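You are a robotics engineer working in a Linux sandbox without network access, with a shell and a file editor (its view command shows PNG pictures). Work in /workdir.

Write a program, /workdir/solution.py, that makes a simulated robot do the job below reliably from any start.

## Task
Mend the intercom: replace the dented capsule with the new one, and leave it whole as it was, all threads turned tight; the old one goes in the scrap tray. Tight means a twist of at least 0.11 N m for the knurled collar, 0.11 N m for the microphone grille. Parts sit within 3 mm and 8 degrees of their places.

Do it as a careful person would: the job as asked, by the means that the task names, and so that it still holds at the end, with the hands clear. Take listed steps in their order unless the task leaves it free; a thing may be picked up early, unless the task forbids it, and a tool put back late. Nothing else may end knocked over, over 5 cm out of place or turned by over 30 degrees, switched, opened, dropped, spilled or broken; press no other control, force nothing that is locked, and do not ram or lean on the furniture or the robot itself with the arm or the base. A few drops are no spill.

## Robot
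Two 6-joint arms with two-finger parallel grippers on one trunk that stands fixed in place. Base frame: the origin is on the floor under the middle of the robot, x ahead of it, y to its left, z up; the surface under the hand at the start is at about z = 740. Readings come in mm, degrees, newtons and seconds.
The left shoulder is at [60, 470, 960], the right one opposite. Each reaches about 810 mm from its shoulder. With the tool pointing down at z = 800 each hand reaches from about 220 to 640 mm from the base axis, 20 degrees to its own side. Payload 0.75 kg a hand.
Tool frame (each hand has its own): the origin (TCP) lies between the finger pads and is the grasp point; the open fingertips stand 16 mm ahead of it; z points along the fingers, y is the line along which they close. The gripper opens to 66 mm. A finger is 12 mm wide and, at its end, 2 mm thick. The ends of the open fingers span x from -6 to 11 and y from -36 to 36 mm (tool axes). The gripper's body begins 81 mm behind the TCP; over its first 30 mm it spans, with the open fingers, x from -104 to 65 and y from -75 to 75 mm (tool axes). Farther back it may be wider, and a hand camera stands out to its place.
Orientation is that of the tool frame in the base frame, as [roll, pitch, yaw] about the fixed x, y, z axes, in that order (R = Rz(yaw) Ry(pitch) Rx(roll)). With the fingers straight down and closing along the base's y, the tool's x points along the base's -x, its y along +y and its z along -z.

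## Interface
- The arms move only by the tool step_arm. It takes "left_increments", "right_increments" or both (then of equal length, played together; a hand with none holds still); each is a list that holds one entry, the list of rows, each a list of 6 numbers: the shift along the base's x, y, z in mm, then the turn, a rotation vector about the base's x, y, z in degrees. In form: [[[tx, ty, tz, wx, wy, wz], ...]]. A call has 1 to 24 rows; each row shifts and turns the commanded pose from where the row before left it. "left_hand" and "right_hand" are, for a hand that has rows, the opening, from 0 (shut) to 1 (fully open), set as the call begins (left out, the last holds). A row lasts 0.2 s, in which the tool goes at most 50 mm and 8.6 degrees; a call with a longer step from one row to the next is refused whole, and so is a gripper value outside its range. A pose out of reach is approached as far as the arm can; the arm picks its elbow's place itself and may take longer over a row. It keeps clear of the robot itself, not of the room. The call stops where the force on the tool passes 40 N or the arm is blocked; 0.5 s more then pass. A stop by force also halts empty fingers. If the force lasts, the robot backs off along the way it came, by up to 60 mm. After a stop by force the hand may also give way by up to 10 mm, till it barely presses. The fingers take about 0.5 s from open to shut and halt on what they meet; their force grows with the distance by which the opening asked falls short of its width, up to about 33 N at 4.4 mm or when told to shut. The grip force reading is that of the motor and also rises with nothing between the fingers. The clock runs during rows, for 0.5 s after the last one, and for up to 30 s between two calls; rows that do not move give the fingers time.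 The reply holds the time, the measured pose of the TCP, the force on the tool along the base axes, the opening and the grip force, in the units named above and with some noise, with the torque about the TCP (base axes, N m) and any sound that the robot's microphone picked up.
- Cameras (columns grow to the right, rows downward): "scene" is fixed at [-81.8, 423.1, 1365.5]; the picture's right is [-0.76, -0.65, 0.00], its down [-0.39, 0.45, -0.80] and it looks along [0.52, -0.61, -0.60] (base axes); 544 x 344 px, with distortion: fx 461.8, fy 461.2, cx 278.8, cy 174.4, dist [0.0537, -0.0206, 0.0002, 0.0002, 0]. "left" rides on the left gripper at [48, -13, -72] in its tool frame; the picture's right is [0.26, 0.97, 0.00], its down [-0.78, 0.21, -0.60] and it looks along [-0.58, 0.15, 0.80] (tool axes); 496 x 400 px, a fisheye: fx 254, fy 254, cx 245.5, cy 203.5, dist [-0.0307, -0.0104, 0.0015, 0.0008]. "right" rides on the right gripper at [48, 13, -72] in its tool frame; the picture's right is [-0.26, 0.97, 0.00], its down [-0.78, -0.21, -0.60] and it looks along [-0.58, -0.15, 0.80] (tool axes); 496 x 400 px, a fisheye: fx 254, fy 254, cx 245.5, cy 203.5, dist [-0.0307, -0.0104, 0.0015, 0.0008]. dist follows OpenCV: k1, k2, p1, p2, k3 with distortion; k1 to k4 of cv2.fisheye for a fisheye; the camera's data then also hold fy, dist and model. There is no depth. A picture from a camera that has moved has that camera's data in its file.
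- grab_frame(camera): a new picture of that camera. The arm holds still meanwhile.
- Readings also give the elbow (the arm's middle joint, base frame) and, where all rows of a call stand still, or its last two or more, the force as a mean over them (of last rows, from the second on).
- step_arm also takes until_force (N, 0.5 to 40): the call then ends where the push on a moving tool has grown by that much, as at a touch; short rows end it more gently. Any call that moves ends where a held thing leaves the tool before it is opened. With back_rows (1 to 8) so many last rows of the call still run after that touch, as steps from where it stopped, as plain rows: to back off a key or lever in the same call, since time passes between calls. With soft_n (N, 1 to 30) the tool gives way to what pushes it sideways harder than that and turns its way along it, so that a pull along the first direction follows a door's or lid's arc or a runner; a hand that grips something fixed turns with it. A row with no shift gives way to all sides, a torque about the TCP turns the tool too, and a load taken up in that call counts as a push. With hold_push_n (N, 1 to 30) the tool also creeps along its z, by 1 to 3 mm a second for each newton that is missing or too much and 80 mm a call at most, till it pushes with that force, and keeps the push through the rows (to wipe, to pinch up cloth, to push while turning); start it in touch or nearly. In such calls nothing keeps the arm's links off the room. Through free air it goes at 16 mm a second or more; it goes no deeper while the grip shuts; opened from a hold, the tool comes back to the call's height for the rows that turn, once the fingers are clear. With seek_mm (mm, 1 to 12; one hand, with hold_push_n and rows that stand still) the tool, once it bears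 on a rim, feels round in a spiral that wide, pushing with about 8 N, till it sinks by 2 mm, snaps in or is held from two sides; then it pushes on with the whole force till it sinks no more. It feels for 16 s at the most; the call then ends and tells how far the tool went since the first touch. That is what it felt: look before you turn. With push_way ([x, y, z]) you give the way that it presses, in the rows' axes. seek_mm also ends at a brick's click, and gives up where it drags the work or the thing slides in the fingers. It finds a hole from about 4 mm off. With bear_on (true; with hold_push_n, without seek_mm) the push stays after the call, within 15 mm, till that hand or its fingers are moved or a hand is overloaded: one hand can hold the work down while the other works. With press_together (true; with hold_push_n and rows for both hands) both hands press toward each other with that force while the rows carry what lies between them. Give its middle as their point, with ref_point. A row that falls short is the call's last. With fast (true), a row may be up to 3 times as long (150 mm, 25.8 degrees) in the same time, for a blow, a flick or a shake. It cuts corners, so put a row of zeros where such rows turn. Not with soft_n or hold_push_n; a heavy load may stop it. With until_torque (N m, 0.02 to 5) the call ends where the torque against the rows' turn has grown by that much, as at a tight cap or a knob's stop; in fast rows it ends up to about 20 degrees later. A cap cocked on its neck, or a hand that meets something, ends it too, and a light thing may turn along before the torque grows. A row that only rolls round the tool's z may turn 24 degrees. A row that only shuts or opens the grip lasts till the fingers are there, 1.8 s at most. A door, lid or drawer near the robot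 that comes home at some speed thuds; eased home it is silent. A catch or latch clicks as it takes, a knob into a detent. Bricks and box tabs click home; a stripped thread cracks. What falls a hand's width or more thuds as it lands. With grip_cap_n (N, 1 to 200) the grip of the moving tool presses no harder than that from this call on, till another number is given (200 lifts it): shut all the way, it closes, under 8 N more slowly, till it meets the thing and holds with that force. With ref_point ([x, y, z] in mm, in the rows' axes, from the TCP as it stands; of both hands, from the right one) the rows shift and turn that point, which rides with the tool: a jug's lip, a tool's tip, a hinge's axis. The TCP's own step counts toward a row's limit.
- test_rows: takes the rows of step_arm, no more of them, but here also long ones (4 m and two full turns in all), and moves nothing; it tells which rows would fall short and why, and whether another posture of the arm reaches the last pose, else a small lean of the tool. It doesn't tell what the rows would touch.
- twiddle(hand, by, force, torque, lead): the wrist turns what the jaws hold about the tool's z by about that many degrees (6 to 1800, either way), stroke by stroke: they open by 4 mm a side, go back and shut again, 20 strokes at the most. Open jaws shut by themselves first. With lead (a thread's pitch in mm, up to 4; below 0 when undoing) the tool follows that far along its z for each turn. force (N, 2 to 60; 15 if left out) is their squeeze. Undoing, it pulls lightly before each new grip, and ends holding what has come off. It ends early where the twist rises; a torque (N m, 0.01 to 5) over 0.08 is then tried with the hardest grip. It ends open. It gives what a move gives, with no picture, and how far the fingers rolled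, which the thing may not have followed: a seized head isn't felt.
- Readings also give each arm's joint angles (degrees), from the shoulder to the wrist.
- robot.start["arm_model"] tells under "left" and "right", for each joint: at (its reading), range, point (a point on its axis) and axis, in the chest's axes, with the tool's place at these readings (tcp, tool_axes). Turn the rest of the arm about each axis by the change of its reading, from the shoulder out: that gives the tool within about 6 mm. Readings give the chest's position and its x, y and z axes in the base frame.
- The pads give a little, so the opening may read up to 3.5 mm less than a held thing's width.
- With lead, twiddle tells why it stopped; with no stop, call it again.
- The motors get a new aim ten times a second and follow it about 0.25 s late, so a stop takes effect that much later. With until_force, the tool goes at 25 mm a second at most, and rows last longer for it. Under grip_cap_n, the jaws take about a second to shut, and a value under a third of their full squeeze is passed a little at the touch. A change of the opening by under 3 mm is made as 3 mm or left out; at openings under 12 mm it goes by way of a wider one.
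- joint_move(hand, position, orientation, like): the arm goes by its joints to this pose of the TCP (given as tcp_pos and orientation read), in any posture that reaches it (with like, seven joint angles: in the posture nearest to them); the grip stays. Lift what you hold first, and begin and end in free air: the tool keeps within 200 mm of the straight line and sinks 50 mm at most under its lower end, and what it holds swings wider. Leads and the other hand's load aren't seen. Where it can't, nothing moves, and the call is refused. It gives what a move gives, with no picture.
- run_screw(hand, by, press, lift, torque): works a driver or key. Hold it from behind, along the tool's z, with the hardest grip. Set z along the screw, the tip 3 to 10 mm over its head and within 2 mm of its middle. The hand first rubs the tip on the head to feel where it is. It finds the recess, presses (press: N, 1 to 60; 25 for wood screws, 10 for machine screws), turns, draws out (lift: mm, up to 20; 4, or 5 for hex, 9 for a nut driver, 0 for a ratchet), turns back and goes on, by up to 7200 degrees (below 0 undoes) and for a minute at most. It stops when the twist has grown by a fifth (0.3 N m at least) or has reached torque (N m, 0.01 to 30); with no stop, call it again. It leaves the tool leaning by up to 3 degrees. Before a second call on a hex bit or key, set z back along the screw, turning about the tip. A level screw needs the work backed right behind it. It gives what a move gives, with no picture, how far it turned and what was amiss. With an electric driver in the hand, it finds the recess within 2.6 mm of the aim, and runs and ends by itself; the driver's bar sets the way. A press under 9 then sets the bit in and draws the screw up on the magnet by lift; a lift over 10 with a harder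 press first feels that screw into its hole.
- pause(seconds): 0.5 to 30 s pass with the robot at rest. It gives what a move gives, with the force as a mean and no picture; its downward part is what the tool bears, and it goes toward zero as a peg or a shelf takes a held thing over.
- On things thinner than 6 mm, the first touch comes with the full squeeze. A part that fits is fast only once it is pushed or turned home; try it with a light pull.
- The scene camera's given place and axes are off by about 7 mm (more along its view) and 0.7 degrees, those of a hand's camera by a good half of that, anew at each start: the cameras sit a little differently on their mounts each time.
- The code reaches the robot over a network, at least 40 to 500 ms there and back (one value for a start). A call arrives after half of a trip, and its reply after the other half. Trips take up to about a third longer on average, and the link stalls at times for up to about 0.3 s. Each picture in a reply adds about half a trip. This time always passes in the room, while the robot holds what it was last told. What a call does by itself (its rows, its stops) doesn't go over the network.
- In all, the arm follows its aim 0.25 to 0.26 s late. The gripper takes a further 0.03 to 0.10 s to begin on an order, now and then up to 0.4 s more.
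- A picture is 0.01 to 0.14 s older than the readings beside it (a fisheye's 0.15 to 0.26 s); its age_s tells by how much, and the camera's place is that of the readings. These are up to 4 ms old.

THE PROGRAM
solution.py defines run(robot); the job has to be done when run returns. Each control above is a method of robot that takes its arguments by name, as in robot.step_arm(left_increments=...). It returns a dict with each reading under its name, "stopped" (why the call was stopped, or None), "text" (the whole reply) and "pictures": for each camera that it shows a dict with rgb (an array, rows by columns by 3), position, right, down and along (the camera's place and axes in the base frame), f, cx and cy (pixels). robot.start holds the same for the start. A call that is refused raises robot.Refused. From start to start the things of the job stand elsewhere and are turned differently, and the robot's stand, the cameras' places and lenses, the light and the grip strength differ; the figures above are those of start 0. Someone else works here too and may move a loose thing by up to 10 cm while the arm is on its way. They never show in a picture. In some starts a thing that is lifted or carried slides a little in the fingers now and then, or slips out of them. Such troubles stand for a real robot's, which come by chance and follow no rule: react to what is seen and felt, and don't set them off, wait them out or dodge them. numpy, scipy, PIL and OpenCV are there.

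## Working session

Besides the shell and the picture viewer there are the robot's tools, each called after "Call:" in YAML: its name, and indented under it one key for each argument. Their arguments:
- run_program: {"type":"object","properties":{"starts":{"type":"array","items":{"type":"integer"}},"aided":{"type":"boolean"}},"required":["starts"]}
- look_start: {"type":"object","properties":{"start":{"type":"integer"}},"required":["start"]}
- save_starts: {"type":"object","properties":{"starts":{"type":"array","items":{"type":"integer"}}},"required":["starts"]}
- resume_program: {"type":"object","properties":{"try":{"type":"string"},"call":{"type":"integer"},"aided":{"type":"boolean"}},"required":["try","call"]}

Start 0 reads:
time: 0.0
left_tcp_pos: [322.8, 143.6, 1060.0]
left_orientation: [179.2, -0.6, 179.8]
left_ft_force: [0.5, 0.1, -0.3]
left_torque: [-0.01, -0.03, 0.0]
left_gripper_width: 66.0
left_finger_force: 0.1
left_joint angles: [51.1, 12.5, 0.0, 73.7, 0.0, 94.8, 50.9]
left_elbow: [137.2, 374.2, 1240.1]
right_tcp_pos: [372.2, -188.4, 997.9]
right_orientation: [-179.4, -0.6, -179.8]
right_ft_force: [0.4, -0.2, 0.0]
right_torque: [-0.02, 0.03, 0.0]
right_gripper_width: 66.0
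right_finger_force: 0.0
right_joint angles: [42.1, 13.2, 0.0, 84.6, 0.0, 83.1, 41.8]
right_elbow: [154.1, -384.8, 1239.0]
chest position: [0.1, 0.1, 960.1]
chest axes: [[1.0, -0.0002, 0.0], [0.0002, 1.0, 0.0], [0.0, 0.0, 1.0]]
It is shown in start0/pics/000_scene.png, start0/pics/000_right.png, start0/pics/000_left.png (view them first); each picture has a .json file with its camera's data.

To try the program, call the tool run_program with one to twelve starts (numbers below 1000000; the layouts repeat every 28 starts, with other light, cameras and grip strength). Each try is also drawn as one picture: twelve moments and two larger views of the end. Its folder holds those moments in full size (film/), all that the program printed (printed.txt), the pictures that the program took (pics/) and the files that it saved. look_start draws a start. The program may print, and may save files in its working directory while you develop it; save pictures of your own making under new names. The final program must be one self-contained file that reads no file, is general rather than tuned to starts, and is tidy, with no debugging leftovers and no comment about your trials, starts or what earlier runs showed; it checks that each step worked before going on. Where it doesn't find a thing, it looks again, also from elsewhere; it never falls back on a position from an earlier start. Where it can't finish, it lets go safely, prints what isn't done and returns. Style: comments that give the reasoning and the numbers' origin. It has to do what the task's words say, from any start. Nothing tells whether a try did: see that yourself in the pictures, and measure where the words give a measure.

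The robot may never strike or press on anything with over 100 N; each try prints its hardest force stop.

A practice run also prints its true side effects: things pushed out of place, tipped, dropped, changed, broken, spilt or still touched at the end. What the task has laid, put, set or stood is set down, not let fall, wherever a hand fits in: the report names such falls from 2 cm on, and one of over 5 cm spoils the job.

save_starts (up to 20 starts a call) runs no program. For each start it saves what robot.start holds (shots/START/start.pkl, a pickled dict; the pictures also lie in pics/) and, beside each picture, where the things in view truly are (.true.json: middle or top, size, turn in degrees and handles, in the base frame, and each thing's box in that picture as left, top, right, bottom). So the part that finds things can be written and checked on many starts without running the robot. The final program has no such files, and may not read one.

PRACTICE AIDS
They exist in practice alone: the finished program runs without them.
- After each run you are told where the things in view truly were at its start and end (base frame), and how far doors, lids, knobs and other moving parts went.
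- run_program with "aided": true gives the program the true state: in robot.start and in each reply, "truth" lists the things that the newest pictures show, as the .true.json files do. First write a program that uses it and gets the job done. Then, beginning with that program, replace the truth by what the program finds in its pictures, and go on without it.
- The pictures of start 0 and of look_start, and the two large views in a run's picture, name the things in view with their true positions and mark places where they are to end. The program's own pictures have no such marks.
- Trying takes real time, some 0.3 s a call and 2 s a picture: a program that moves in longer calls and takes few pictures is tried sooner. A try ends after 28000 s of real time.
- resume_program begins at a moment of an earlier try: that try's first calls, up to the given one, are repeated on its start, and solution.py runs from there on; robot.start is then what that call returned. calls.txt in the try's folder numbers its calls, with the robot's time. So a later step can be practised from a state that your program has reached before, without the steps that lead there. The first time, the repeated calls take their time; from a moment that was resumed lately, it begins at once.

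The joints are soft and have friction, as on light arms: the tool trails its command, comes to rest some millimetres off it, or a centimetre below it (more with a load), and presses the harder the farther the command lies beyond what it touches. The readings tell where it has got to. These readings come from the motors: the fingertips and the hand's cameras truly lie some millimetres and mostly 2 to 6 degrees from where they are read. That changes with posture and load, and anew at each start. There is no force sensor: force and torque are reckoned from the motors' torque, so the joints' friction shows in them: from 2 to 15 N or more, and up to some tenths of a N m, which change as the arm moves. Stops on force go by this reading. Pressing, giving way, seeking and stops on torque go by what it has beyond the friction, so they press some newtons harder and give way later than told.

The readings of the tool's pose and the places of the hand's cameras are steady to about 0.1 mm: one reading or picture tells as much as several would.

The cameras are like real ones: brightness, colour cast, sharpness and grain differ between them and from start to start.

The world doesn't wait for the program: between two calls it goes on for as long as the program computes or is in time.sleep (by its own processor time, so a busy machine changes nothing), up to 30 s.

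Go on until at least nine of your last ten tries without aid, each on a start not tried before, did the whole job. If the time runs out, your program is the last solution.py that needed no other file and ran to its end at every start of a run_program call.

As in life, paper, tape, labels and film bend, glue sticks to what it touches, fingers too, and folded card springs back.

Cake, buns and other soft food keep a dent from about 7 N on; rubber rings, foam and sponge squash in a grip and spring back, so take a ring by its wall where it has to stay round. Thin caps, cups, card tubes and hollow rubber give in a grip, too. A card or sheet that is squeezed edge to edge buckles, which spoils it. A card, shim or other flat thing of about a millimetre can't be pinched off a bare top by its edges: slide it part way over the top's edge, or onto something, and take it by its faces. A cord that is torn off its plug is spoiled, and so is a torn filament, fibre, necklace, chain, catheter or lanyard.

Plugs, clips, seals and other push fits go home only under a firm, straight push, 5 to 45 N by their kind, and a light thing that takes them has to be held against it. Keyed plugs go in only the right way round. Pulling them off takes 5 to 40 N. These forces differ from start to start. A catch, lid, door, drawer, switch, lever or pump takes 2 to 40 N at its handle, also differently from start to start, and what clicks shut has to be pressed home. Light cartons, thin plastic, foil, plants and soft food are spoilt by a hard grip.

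```bash
cd /workdir; ls -laR . | head -50; for f in start0/pics/*.json; do echo $f; cat $f; echo; done; nproc; python3 -c "import cv2, scipy, numpy; print(cv2.__version__, scipy.__version__, numpy.__version__)"
```

```text
.:
total 16
drwxr-xr-x  4 agent agent 4096 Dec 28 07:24 .
drwxr-xr-x 22 root  root  4096 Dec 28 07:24 ..
drwxr-xr-x  2 agent agent 4096 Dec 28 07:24 pics
drwxr-xr-x  3 agent agent 4096 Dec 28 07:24 start0

./pics:
total 8
drwxr-xr-x 2 agent agent 4096 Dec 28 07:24 .
drwxr-xr-x 4 agent agent 4096 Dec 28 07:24 ..

./start0:
total 12
drwxr-xr-x 3 agent agent 4096 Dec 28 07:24 .
drwxr-xr-x 4 agent agent 4096 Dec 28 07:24 ..
drwxr-xr-x 2 agent agent 4096 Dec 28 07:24 pics

./start0/pics:
total 784
drwxr-xr-x 2 agent agent   4096 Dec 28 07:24 .
drwxr-xr-x 3 agent agent   4096 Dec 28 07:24 ..
-rw-r--r-- 1 agent agent    271 Jan  1  1970 000_left.json
-rw-r--r-- 1 agent agent 247858 Jan  1  1970 000_left.png
-rw-r--r-- 1 agent agent    276 Jan  1  1970 000_right.json
-rw-r--r-- 1 agent agent 282662 Jan  1  1970 000_right.png
-rw-r--r-- 1 agent agent    274 Jan  1  1970 000_scene.json
-rw-r--r-- 1 agent agent 243944 Jan  1  1970 000_scene.png
start0/pics/000_left.json
{"position": [275.1, 130.4, 1131.6], "right": [-0.2529, 0.9674, 0.0145], "down": [0.783, 0.1958, 0.5904], "along": [0.5683, 0.1606, -0.807], "f": 254.0, "cx": 245.5, "cy": 203.5, "fy": 254.0, "dist": [-0.0307, -0.0104, 0.0015, 0.0008], "model": "fisheye", "age_s": 0.245}
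start0/pics/000_right.json
{"position": [324.6, -174.7, 1070.6], "right": [0.2524, 0.9675, -0.0142], "down": [0.7823, -0.1953, 0.5914], "along": [0.5694, -0.1604, -0.8063], "f": 254.0, "cx": 245.5, "cy": 203.5, "fy": 254.0, "dist": [-0.0307, -0.0104, 0.0015, 0.0008], "model": "fisheye", "age_s": 0.191}
start0/pics/000_scene.json
{"position": [-81.8, 423.1, 1365.5], "right": [-0.7591, -0.651, 0.0], "down": [-0.3895, 0.4542, -0.8013], "along": [0.5216, -0.6082, -0.5983], "f": 461.8, "cx": 278.8, "cy": 174.4, "fy": 461.2, "dist": [0.0537, -0.0206, 0.0002, 0.0002, 0], "model": "radial", "age_s": 0.088}
2
4.12.0 1.16.1 2.3.5
```

View /workdir/start0/pics/000_scene.png

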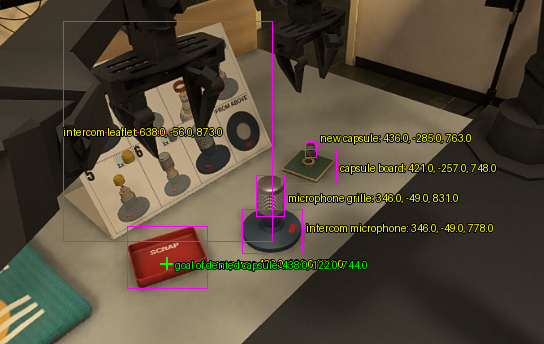

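View /workdir/start0/pics/000_right.png

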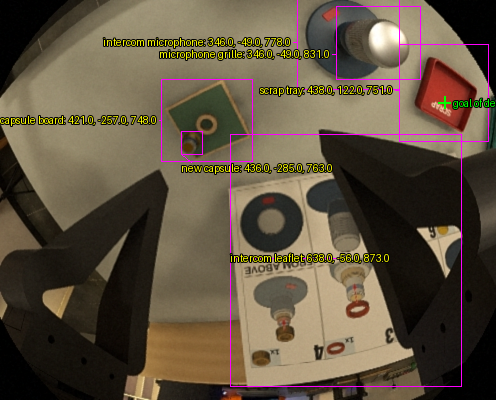

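View /workdir/start0/pics/000_left.png

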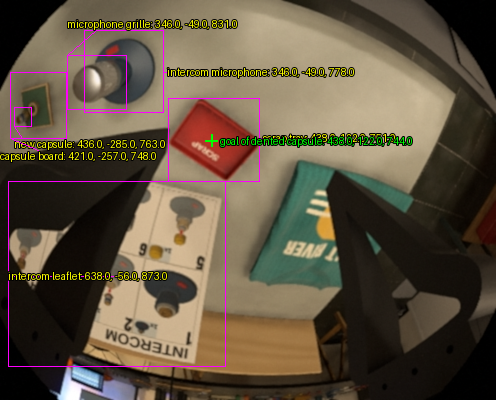

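Call:
save_starts:
  starts: [0,1,2,3,4,5,6,7,8,9,10,11,12,13,14,15,16,17,18,19]

```text
shots/0: start.pkl, pics/000_scene.true.json, pics/000_right.true.json, pics/000_left.true.json
shots/1: start.pkl, pics/000_scene.true.json, pics/000_right.true.json, pics/000_left.true.json
shots/2: start.pkl, pics/000_scene.true.json, pics/000_right.true.json, pics/000_left.true.json
shots/3: start.pkl, pics/000_scene.true.json, pics/000_right.true.json, pics/000_left.true.json
shots/4: start.pkl, pics/000_scene.true.json, pics/000_right.true.json, pics/000_left.true.json
shots/5: start.pkl, pics/000_scene.true.json, pics/000_right.true.json, pics/000_left.true.json
shots/6: start.pkl, pics/000_scene.true.json, pics/000_right.true.json, pics/000_left.true.json
shots/7: start.pkl, pics/000_scene.true.json, pics/000_right.true.json, pics/000_left.true.json
shots/8: start.pkl, pics/000_scene.true.json, pics/000_right.true.json, pics/000_left.true.json
shots/9: start.pkl, pics/000_scene.true.json, pics/000_right.true.json, pics/000_left.true.json
shots/10: start.pkl, pics/000_scene.true.json, pics/000_right.true.json, pics/000_left.true.json
shots/11: start.pkl, pics/000_scene.true.json, pics/000_right.true.json, pics/000_left.true.json
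shots/12: start.pkl, pics/000_scene.true.json, pics/000_right.true.json, pics/000_left.true.json
shots/13: start.pkl, pics/000_scene.true.json, pics/000_right.true.json, pics/000_left.true.json
shots/14: start.pkl, pics/000_scene.true.json, pics/000_right.true.json, pics/000_left.true.json
shots/15: start.pkl, pics/000_scene.true.json, pics/000_right.true.json, pics/000_left.true.json
shots/16: start.pkl, pics/000_scene.true.json, pics/000_right.true.json, pics/000_left.true.json
shots/17: start.pkl, pics/000_scene.true.json, pics/000_right.true.json, pics/000_left.true.json
shots/18: start.pkl, pics/000_scene.true.json, pics/000_right.true.json, pics/000_left.true.json
shots/19: start.pkl, pics/000_scene.true.json, pics/000_right.true.json, pics/000_left.true.json
```

Call:
look_start:
  start: 1

```text
time: 0.0
left_tcp_pos: [340.1, 92.9, 973.8]
left_orientation: [179.2, -0.6, 179.8]
left_ft_force: [-0.5, 0.4, 0.3]
left_torque: [0.03, 0.01, 0.0]
left_gripper_width: 65.9
left_finger_force: 0.0
left_joint angles: [53.4, 23.7, 0.0, 73.4, 0.0, 83.9, 53.1]
left_elbow: [165.1, 329.0, 1210.9]
right_tcp_pos: [374.6, -241.6, 996.5]
right_orientation: [-179.4, -0.6, -179.9]
right_ft_force: [0.0, 0.5, 0.1]
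right_torque: [0.01, 0.04, -0.02]
right_gripper_width: 65.9
right_finger_force: 0.1
right_joint angles: [36.0, 7.2, 0.0, 93.1, -0.1, 80.5, 35.8]
right_elbow: [138.1, -413.2, 1249.9]
chest position: [0.1, 0.1, 960.0]
chest axes: [[1.0, -0.0002, 0.0], [0.0002, 1.0, 0.0], [0.0, 0.0, 1.0]]
pictures: runs/002_start1/pics/000_scene.png, runs/002_start1/pics/000_right.png, runs/002_start1/pics/000_left.png
```

Call:
save_starts:
  starts: [20,21,22,23,24,25,26,27,28,29,30,31,32,33,34,35,36,37,38,39]

```text
shots/20: start.pkl, pics/000_scene.true.json, pics/000_right.true.json, pics/000_left.true.json
shots/21: start.pkl, pics/000_scene.true.json, pics/000_right.true.json, pics/000_left.true.json
shots/22: start.pkl, pics/000_scene.true.json, pics/000_right.true.json, pics/000_left.true.json
shots/23: start.pkl, pics/000_scene.true.json, pics/000_right.true.json, pics/000_left.true.json
shots/24: start.pkl, pics/000_scene.true.json, pics/000_right.true.json, pics/000_left.true.json
shots/25: start.pkl, pics/000_scene.true.json, pics/000_right.true.json, pics/000_left.true.json
shots/26: start.pkl, pics/000_scene.true.json, pics/000_right.true.json, pics/000_left.true.json
shots/27: start.pkl, pics/000_scene.true.json, pics/000_right.true.json, pics/000_left.true.json
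shots/28: start.pkl, pics/000_scene.true.json, pics/000_right.true.json, pics/000_left.true.json
shots/29: start.pkl, pics/000_scene.true.json, pics/000_right.true.json, pics/000_left.true.json
shots/30: start.pkl, pics/000_scene.true.json, pics/000_right.true.json, pics/000_left.true.json
shots/31: start.pkl, pics/000_scene.true.json, pics/000_right.true.json, pics/000_left.true.json
shots/32: start.pkl, pics/000_scene.true.json, pics/000_right.true.json, pics/000_left.true.json
shots/33: start.pkl, pics/000_scene.true.json, pics/000_right.true.json, pics/000_left.true.json
shots/34: start.pkl, pics/000_scene.true.json, pics/000_right.true.json, pics/000_left.true.json
shots/35: start.pkl, pics/000_scene.true.json, pics/000_right.true.json, pics/000_left.true.json
shots/36: start.pkl, pics/000_scene.true.json, pics/000_right.true.json, pics/000_left.true.json
shots/37: start.pkl, pics/000_scene.true.json, pics/000_right.true.json, pics/000_left.true.json
shots/38: start.pkl, pics/000_scene.true.json, pics/000_right.true.json, pics/000_left.true.json
shots/39: start.pkl, pics/000_scene.true.json, pics/000_right.true.json, pics/000_left.true.json
```

```bash
cd /workdir; ls shots/0 shots/0/pics; cat shots/0/pics/000_scene.true.json; echo; cat shots/0/pics/000_right.true.json; python3 -c "
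import pickle
d=pickle.load(open('shots/0/start.pkl','rb'))
for k,v in d.items():
    if k=='pictures':
        for c,p in v.items(): print(c,{a:(b if a!='rgb' else b.shape) for a,b in p.items()})
    else: print(k,repr(v))
"
```

```text
shots/0:
pics
start.pkl

shots/0/pics:
000_left.json
000_left.png
000_left.true.json
000_right.json
000_right.png
000_right.true.json
000_scene.json
000_scene.png
000_scene.true.json
{"time_s": 0.0, "things": [{"name": "intercom microphone", "centre": [346.0, -49.0, 778.0], "size": [112.0, 112.0, 76.0], "yaw": -62.0, "tilt": 0, "foot_top_z": [740.0, 816.0], "box": [242, 209, 302, 253]}, {"name": "new capsule", "centre": [436.0, -285.0, 763.0], "size": [26.0, 26.0, 31.0], "yaw": -135.0, "tilt": 0, "foot_top_z": [748.0, 779.0], "box": [305, 142, 316, 157]}, {"name": "microphone grille", "centre": [346.0, -49.0, 831.0], "size": [48.0, 48.0, 57.0], "yaw": -62.0, "tilt": 0, "foot_top_z": [802.0, 859.0], "box": [256, 175, 284, 216]}, {"name": "scrap tray", "top": [438.0, 122.0, 744.0], "size": [110.0, 80.0], "yaw": -115.0}, {"name": "capsule board", "centre": [421.0, -257.0, 748.0], "size": [90.0, 90.0, 16.0], "yaw": -81.0, "tilt": 0, "foot_top_z": [740.0, 756.0], "box": [281, 149, 336, 183]}, {"name": "scrap tray", "centre": [438.0, 122.0, 751.0], "size": [120.0, 90.0, 22.0], "yaw": -115.0, "tilt": 0, "foot_top_z": [740.0, 762.0], "box": [127, 226, 207, 288]}, {"name": "intercom leaflet", "centre": [638.0, -56.0, 873.0], "size": [420.0, 193.0, 265.0], "yaw": -92.0, "tilt": 0, "foot_top_z": [740.0, 1005.0], "box": [63, 21, 272, 241]}]}
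{"time_s": 0.0, "things": [{"name": "intercom microphone", "centre": [346.0, -49.0, 778.0], "size": [112.0, 112.0, 76.0], "yaw": -62.0, "tilt": 0, "foot_top_z": [740.0, 816.0], "box": [297, -9, 399, 89]}, {"name": "new capsule", "centre": [436.0, -285.0, 763.0], "size": [26.0, 26.0, 31.0], "yaw": -135.0, "tilt": 0, "foot_top_z": [748.0, 779.0], "box": [181, 131, 202, 154]}, {"name": "microphone grille", "centre": [346.0, -49.0, 831.0], "size": [48.0, 48.0, 57.0], "yaw": -62.0, "tilt": 0, "foot_top_z": [802.0, 859.0], "box": [336, 6, 420, 79]}, {"name": "scrap tray", "top": [438.0, 122.0, 744.0], "size": [110.0, 80.0], "yaw": -115.0}, {"name": "capsule board", "centre": [421.0, -257.0, 748.0], "size": [90.0, 90.0, 16.0], "yaw": -81.0, "tilt": 0, "foot_top_z": [740.0, 756.0], "box": [161, 79, 252, 161]}, {"name": "scrap tray", "centre": [438.0, 122.0, 751.0], "size": [120.0, 90.0, 22.0], "yaw": -115.0, "tilt": 0, "foot_top_z": [740.0, 762.0], "box": [399, 44, 488, 141]}, {"name": "intercom leaflet", "centre": [638.0, -56.0, 873.0], "size": [420.0, 193.0, 265.0], "yaw": -92.0, "tilt": 0, "foot_top_z": [740.0, 1005.0], "box": [230, 134, 461, 386]}]}stopped None
text 'time: 0.0\nleft_tcp_pos: [322.8, 143.6, 1060.0]\nleft_orientation: [179.2, -0.6, 179.8]\nleft_ft_force: [0.5, 0.1, -0.3]\nleft_torque: [-0.01, -0.03, 0.0]\nleft_gripper_width: 66.0\nleft_finger_force: 0.1\nleft_joint angles: [51.1, 12.5, 0.0, 73.7, 0.0, 94.8, 50.9]\nleft_elbow: [137.2, 374.2, 1240.1]\nright_tcp_pos: [372.2, -188.4, 997.9]\nright_orientation: [-179.4, -0.6, -179.8]\nright_ft_force: [0.4, -0.2, 0.0]\nright_torque: [-0.02, 0.03, 0.0]\nright_gripper_width: 66.0\nright_finger_force: 0.0\nright_joint angles: [42.1, 13.2, 0.0, 84.6, 0.0, 83.1, 41.8]\nright_elbow: [154.1, -384.8, 1239.0]\nchest position: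 [0.1, 0.1, 960.1]\nchest axes: [[1.0, -0.0002, 0.0], [0.0002, 1.0, 0.0], [0.0, 0.0, 1.0]]'
time 0.0
left_tcp_pos [322.8, 143.6, 1060.0]
left_orientation [179.2, -0.6, 179.8]
left_ft_force [0.5, 0.1, -0.3]
left_torque [-0.01, -0.03, 0.0]
left_gripper_width 66.0
left_finger_force 0.1
left_joint angles [51.1, 12.5, 0.0, 73.7, 0.0, 94.8, 50.9]
left_elbow [137.2, 374.2, 1240.1]
right_tcp_pos [372.2, -188.4, 997.9]
right_orientation [-179.4, -0.6, -179.8]
right_ft_force [0.4, -0.2, 0.0]
right_torque [-0.02, 0.03, 0.0]
right_gripper_width 66.0
right_finger_force 0.0
right_joint angles [42.1, 13.2, 0.0, 84.6, 0.0, 83.1, 41.8]
right_elbow [154.1, -384.8, 1239.0]
chest position [0.1, 0.1, 960.1]
chest axes [[1.0, -0.0002, 0.0], [0.0002, 1.0, 0.0], [0.0, 0.0, 1.0]]
scene {'position': array([ -81.8,  423.1, 1365.5]), 'right': array([-0.7591, -0.651 ,  0.    ]), 'down': array([-0.3895,  0.4542, -0.8013]), 'along': array([ 0.5216, -0.6082, -0.5983]), 'f': 461.8, 'cx': 278.8, 'cy': 174.4, 'fy': 461.2, 'dist': array([ 0.0537, -0.0206,  0.0002,  0.0002,  0.    ]), 'model': 'radial', 'age_s': 0.088, 'rgb': (344, 544, 3)}
right {'position': array([ 324.6, -174.7, 1070.6]), 'right': array([ 0.2524,  0.9675, -0.0142]), 'down': array([ 0.7823, -0.1953,  0.5914]), 'along': array([ 0.5694, -0.1604, -0.8063]), 'f': 254.0, 'cx': 245.5, 'cy': 203.5, 'fy': 254.0, 'dist': array([-0.0307, -0.0104,  0.0015,  0.0008]), 'model': 'fisheye', 'age_s': 0.191, 'rgb': (400, 496, 3)}
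left {'position': array([ 275.1,  130.4, 1131.6]), 'right': array([-0.2529,  0.9674,  0.0145]), 'down': array([0.783 , 0.1958, 0.5904]), 'along': array([ 0.5683,  0.1606, -0.807 ]), 'f': 254.0, 'cx': 245.5, 'cy': 203.5, 'fy': 254.0, 'dist': array([-0.0307, -0.0104,  0.0015,  0.0008]), 'model': 'fisheye', 'age_s': 0.245, 'rgb': (400, 496, 3)}
arm_model {'left': {'at': [51.13, 12.52, 0.01, 73.71, 0.04, 94.8, 50.93], 'range': [[-175.0, 175.0], [-104.0, 70.0], [0.0, 0.0], [2.0, 178.0], [-175.0, 175.0], [-105.0, 126.0], [-175.0, 175.0]], 'point': [[60.0, 470.0, -48.1], [60.0, 470.0, 0.0], [60.0, 470.0, 0.0], [137.3, 374.1, 279.9], [262.5, 218.7, 293.1], [325.2, 141.0, 299.7], [323.9, 142.4, 194.9]], 'axis': [[0.0, 0.0, -1.0], [0.7786, 0.6275, 0.0], [0.0, 0.0, 0.0], [0.7786, 0.6275, 0.0], [-0.6262, 0.7769, -0.0658], [0.7786, 0.6275, -0.0007], [0.0118, -0.0135, 0.9998]], 'slides': [False, False, False, False, False, False, False], 'tcp': [322.9, 143.7, 100.0], 'tool_axes': [[-0.9999, 0.0028, 0.011], [0.0029, 0.9999, 0.0135], [-0.011, 0.0135, -0.9998]]}, 'right': {'at': [42.08, 13.17, 0.01, 84.65, -0.02, 83.06, 41.82], 'range': [[-175.0, 175.0], [-104.0, 70.0], [0.0, 0.0], [2.0, 178.0], [-175.0, 175.0], [-105.0, 126.0], [-175.0, 175.0]], 'point': [[60.0, -470.0, -48.0], [60.0, -470.0, 0.0], [60.0, -470.0, 0.0], [153.8, -385.3, 278.5], [300.8, -252.5, 251.3], [374.4, -186.2, 237.7], [373.2, -187.3, 133.0]], 'axis': [[0.0, 0.0, 1.0], [-0.6701, 0.7422, 0.0], [0.0, 0.0, 0.0], [-0.6701, 0.7422, 0.0], [0.7353, 0.6639, -0.1361], [-0.6702, 0.7422, -0.0004], [-0.0112, -0.0107, -0.9999]], 'slides': [False, False, False, False, False, False, False], 'tcp': [372.2, -188.3, 38.0], 'tool_axes': [[-0.9999, -0.0037, 0.0104], [-0.0038, 0.9999, -0.0106], [-0.0104, -0.0107, -0.9999]]}}
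```

```bash
cd /workdir; python3 -c "
import json,glob,pickle
for s in range(40):
    th={}
    for c in ['scene','left','right']:
        for t in json.load(open(f'shots/{s}/pics/000_{c}.true.json'))['things']:
            if 'centre' in t: th[t['name']]=t
    d=pickle.load(open(f'shots/{s}/start.pkl','rb'))
    print(s, d['pictures']['scene']['position'],d['left_tcp_pos'],d['right_tcp_pos'])
    for k,t in sorted(th.items()): print('    ',k,t['centre'],t['size'],t['yaw'],t['foot_top_z'])
" | head -230
mkdir -p tools; cat > tools/mont.py <<'E'
import sys,cv2,numpy as np
def mont(files,out,cols=4,scale=1.0,labels=None):
    ims=[cv2.imread(f) if isinstance(f,str) else f for f in files]
    ims=[cv2.resize(i,None,fx=scale,fy=scale,interpolation=cv2.INTER_CUBIC) if scale!=1 else i.copy() for i in ims]
    h=max(i.shape[0] for i in ims);w=max(i.shape[1] for i in ims)
    rows=(len(ims)+cols-1)//cols
    M=np.zeros((rows*h,cols*w,3),np.uint8)
    for k,i in enumerate(ims):
        if labels: cv2.putText(i,str(labels[k]),(4,16),0,0.5,(0,255,255),1)
        M[k//cols*h:k//cols*h+i.shape[0],k%cols*w:k%cols*w+i.shape[1]]=i
    cv2.imwrite(out,M)
if __name__=='__main__':
    mont(sys.argv[4:],sys.argv[1],int(sys.argv[2]),float(sys.argv[3]),[f.split('/')[-1] for f in sys.argv[4:]])
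E
python3 -c "
import sys; sys.path.insert(0,'tools')
from mont import mont
mont([f'shots/{s}/pics/000_scene.png' for s in range(12)],'pics/m1.png',3,1,list(range(12)))
mont([f'shots/{s}/pics/000_scene.png' for s in range(12,28)],'pics/m2.png',4,0.9,list(range(12,28)))
"
```

```text
0 [ -81.8  423.1 1365.5] [322.8, 143.6, 1060.0] [372.2, -188.4, 997.9]
     capsule board [421.0, -257.0, 748.0] [90.0, 90.0, 16.0] -81.0 [740.0, 756.0]
     intercom leaflet [638.0, -56.0, 873.0] [420.0, 193.0, 265.0] -92.0 [740.0, 1005.0]
     intercom microphone [346.0, -49.0, 778.0] [112.0, 112.0, 76.0] -62.0 [740.0, 816.0]
     microphone grille [346.0, -49.0, 831.0] [48.0, 48.0, 57.0] -62.0 [802.0, 859.0]
     new capsule [436.0, -285.0, 763.0] [26.0, 26.0, 31.0] -135.0 [748.0, 779.0]
     scrap tray [438.0, 122.0, 751.0] [120.0, 90.0, 22.0] -115.0 [740.0, 762.0]
1 [ -93.8 -359.5 1502.8] [340.1, 92.9, 973.8] [374.6, -241.6, 996.5]
     capsule board [411.0, -267.0, 748.0] [90.0, 90.0, 16.0] -102.0 [740.0, 756.0]
     intercom leaflet [675.0, -35.0, 873.0] [420.0, 193.0, 265.0] -103.0 [740.0, 1005.0]
     intercom microphone [366.0, -116.0, 778.0] [112.0, 112.0, 76.0] -90.0 [740.0, 816.0]
     microphone grille [366.0, -116.0, 831.0] [48.0, 48.0, 57.0] -90.0 [802.0, 859.0]
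     new capsule [405.0, -291.0, 764.0] [26.0, 26.0, 31.0] 58.0 [747.0, 780.0]
     scrap tray [431.0, 114.0, 751.0] [120.0, 90.0, 22.0] -68.0 [740.0, 762.0]
2 [ 232.2 -781.4 1366.2] [346.9, 60.8, 973.7] [329.2, -258.0, 1097.2]
     capsule board [415.0, -342.0, 748.0] [90.0, 90.0, 16.0] -81.0 [740.0, 756.0]
     intercom leaflet [623.0, -176.0, 873.0] [420.0, 193.0, 265.0] -79.0 [740.0, 1005.0]
     intercom microphone [323.0, -152.0, 778.0] [112.0, 112.0, 76.0] -114.0 [740.0, 816.0]
     microphone grille [323.0, -152.0, 831.0] [48.0, 48.0, 57.0] -114.0 [802.0, 859.0]
     new capsule [387.0, -310.0, 763.0] [26.0, 26.0, 31.0] -118.0 [748.0, 779.0]
     scrap tray [368.0, 76.0, 751.0] [120.0, 90.0, 22.0] -74.0 [740.0, 762.0]Traceback (most recent call last):
  File "<string>", line 10, in <module>
    for k,t in sorted(th.items()): print('    ',k,t['centre'],t['size'],t['yaw'],t['foot_top_z'])
                                                              ~^^^^^^^^
KeyError: 'size'
```

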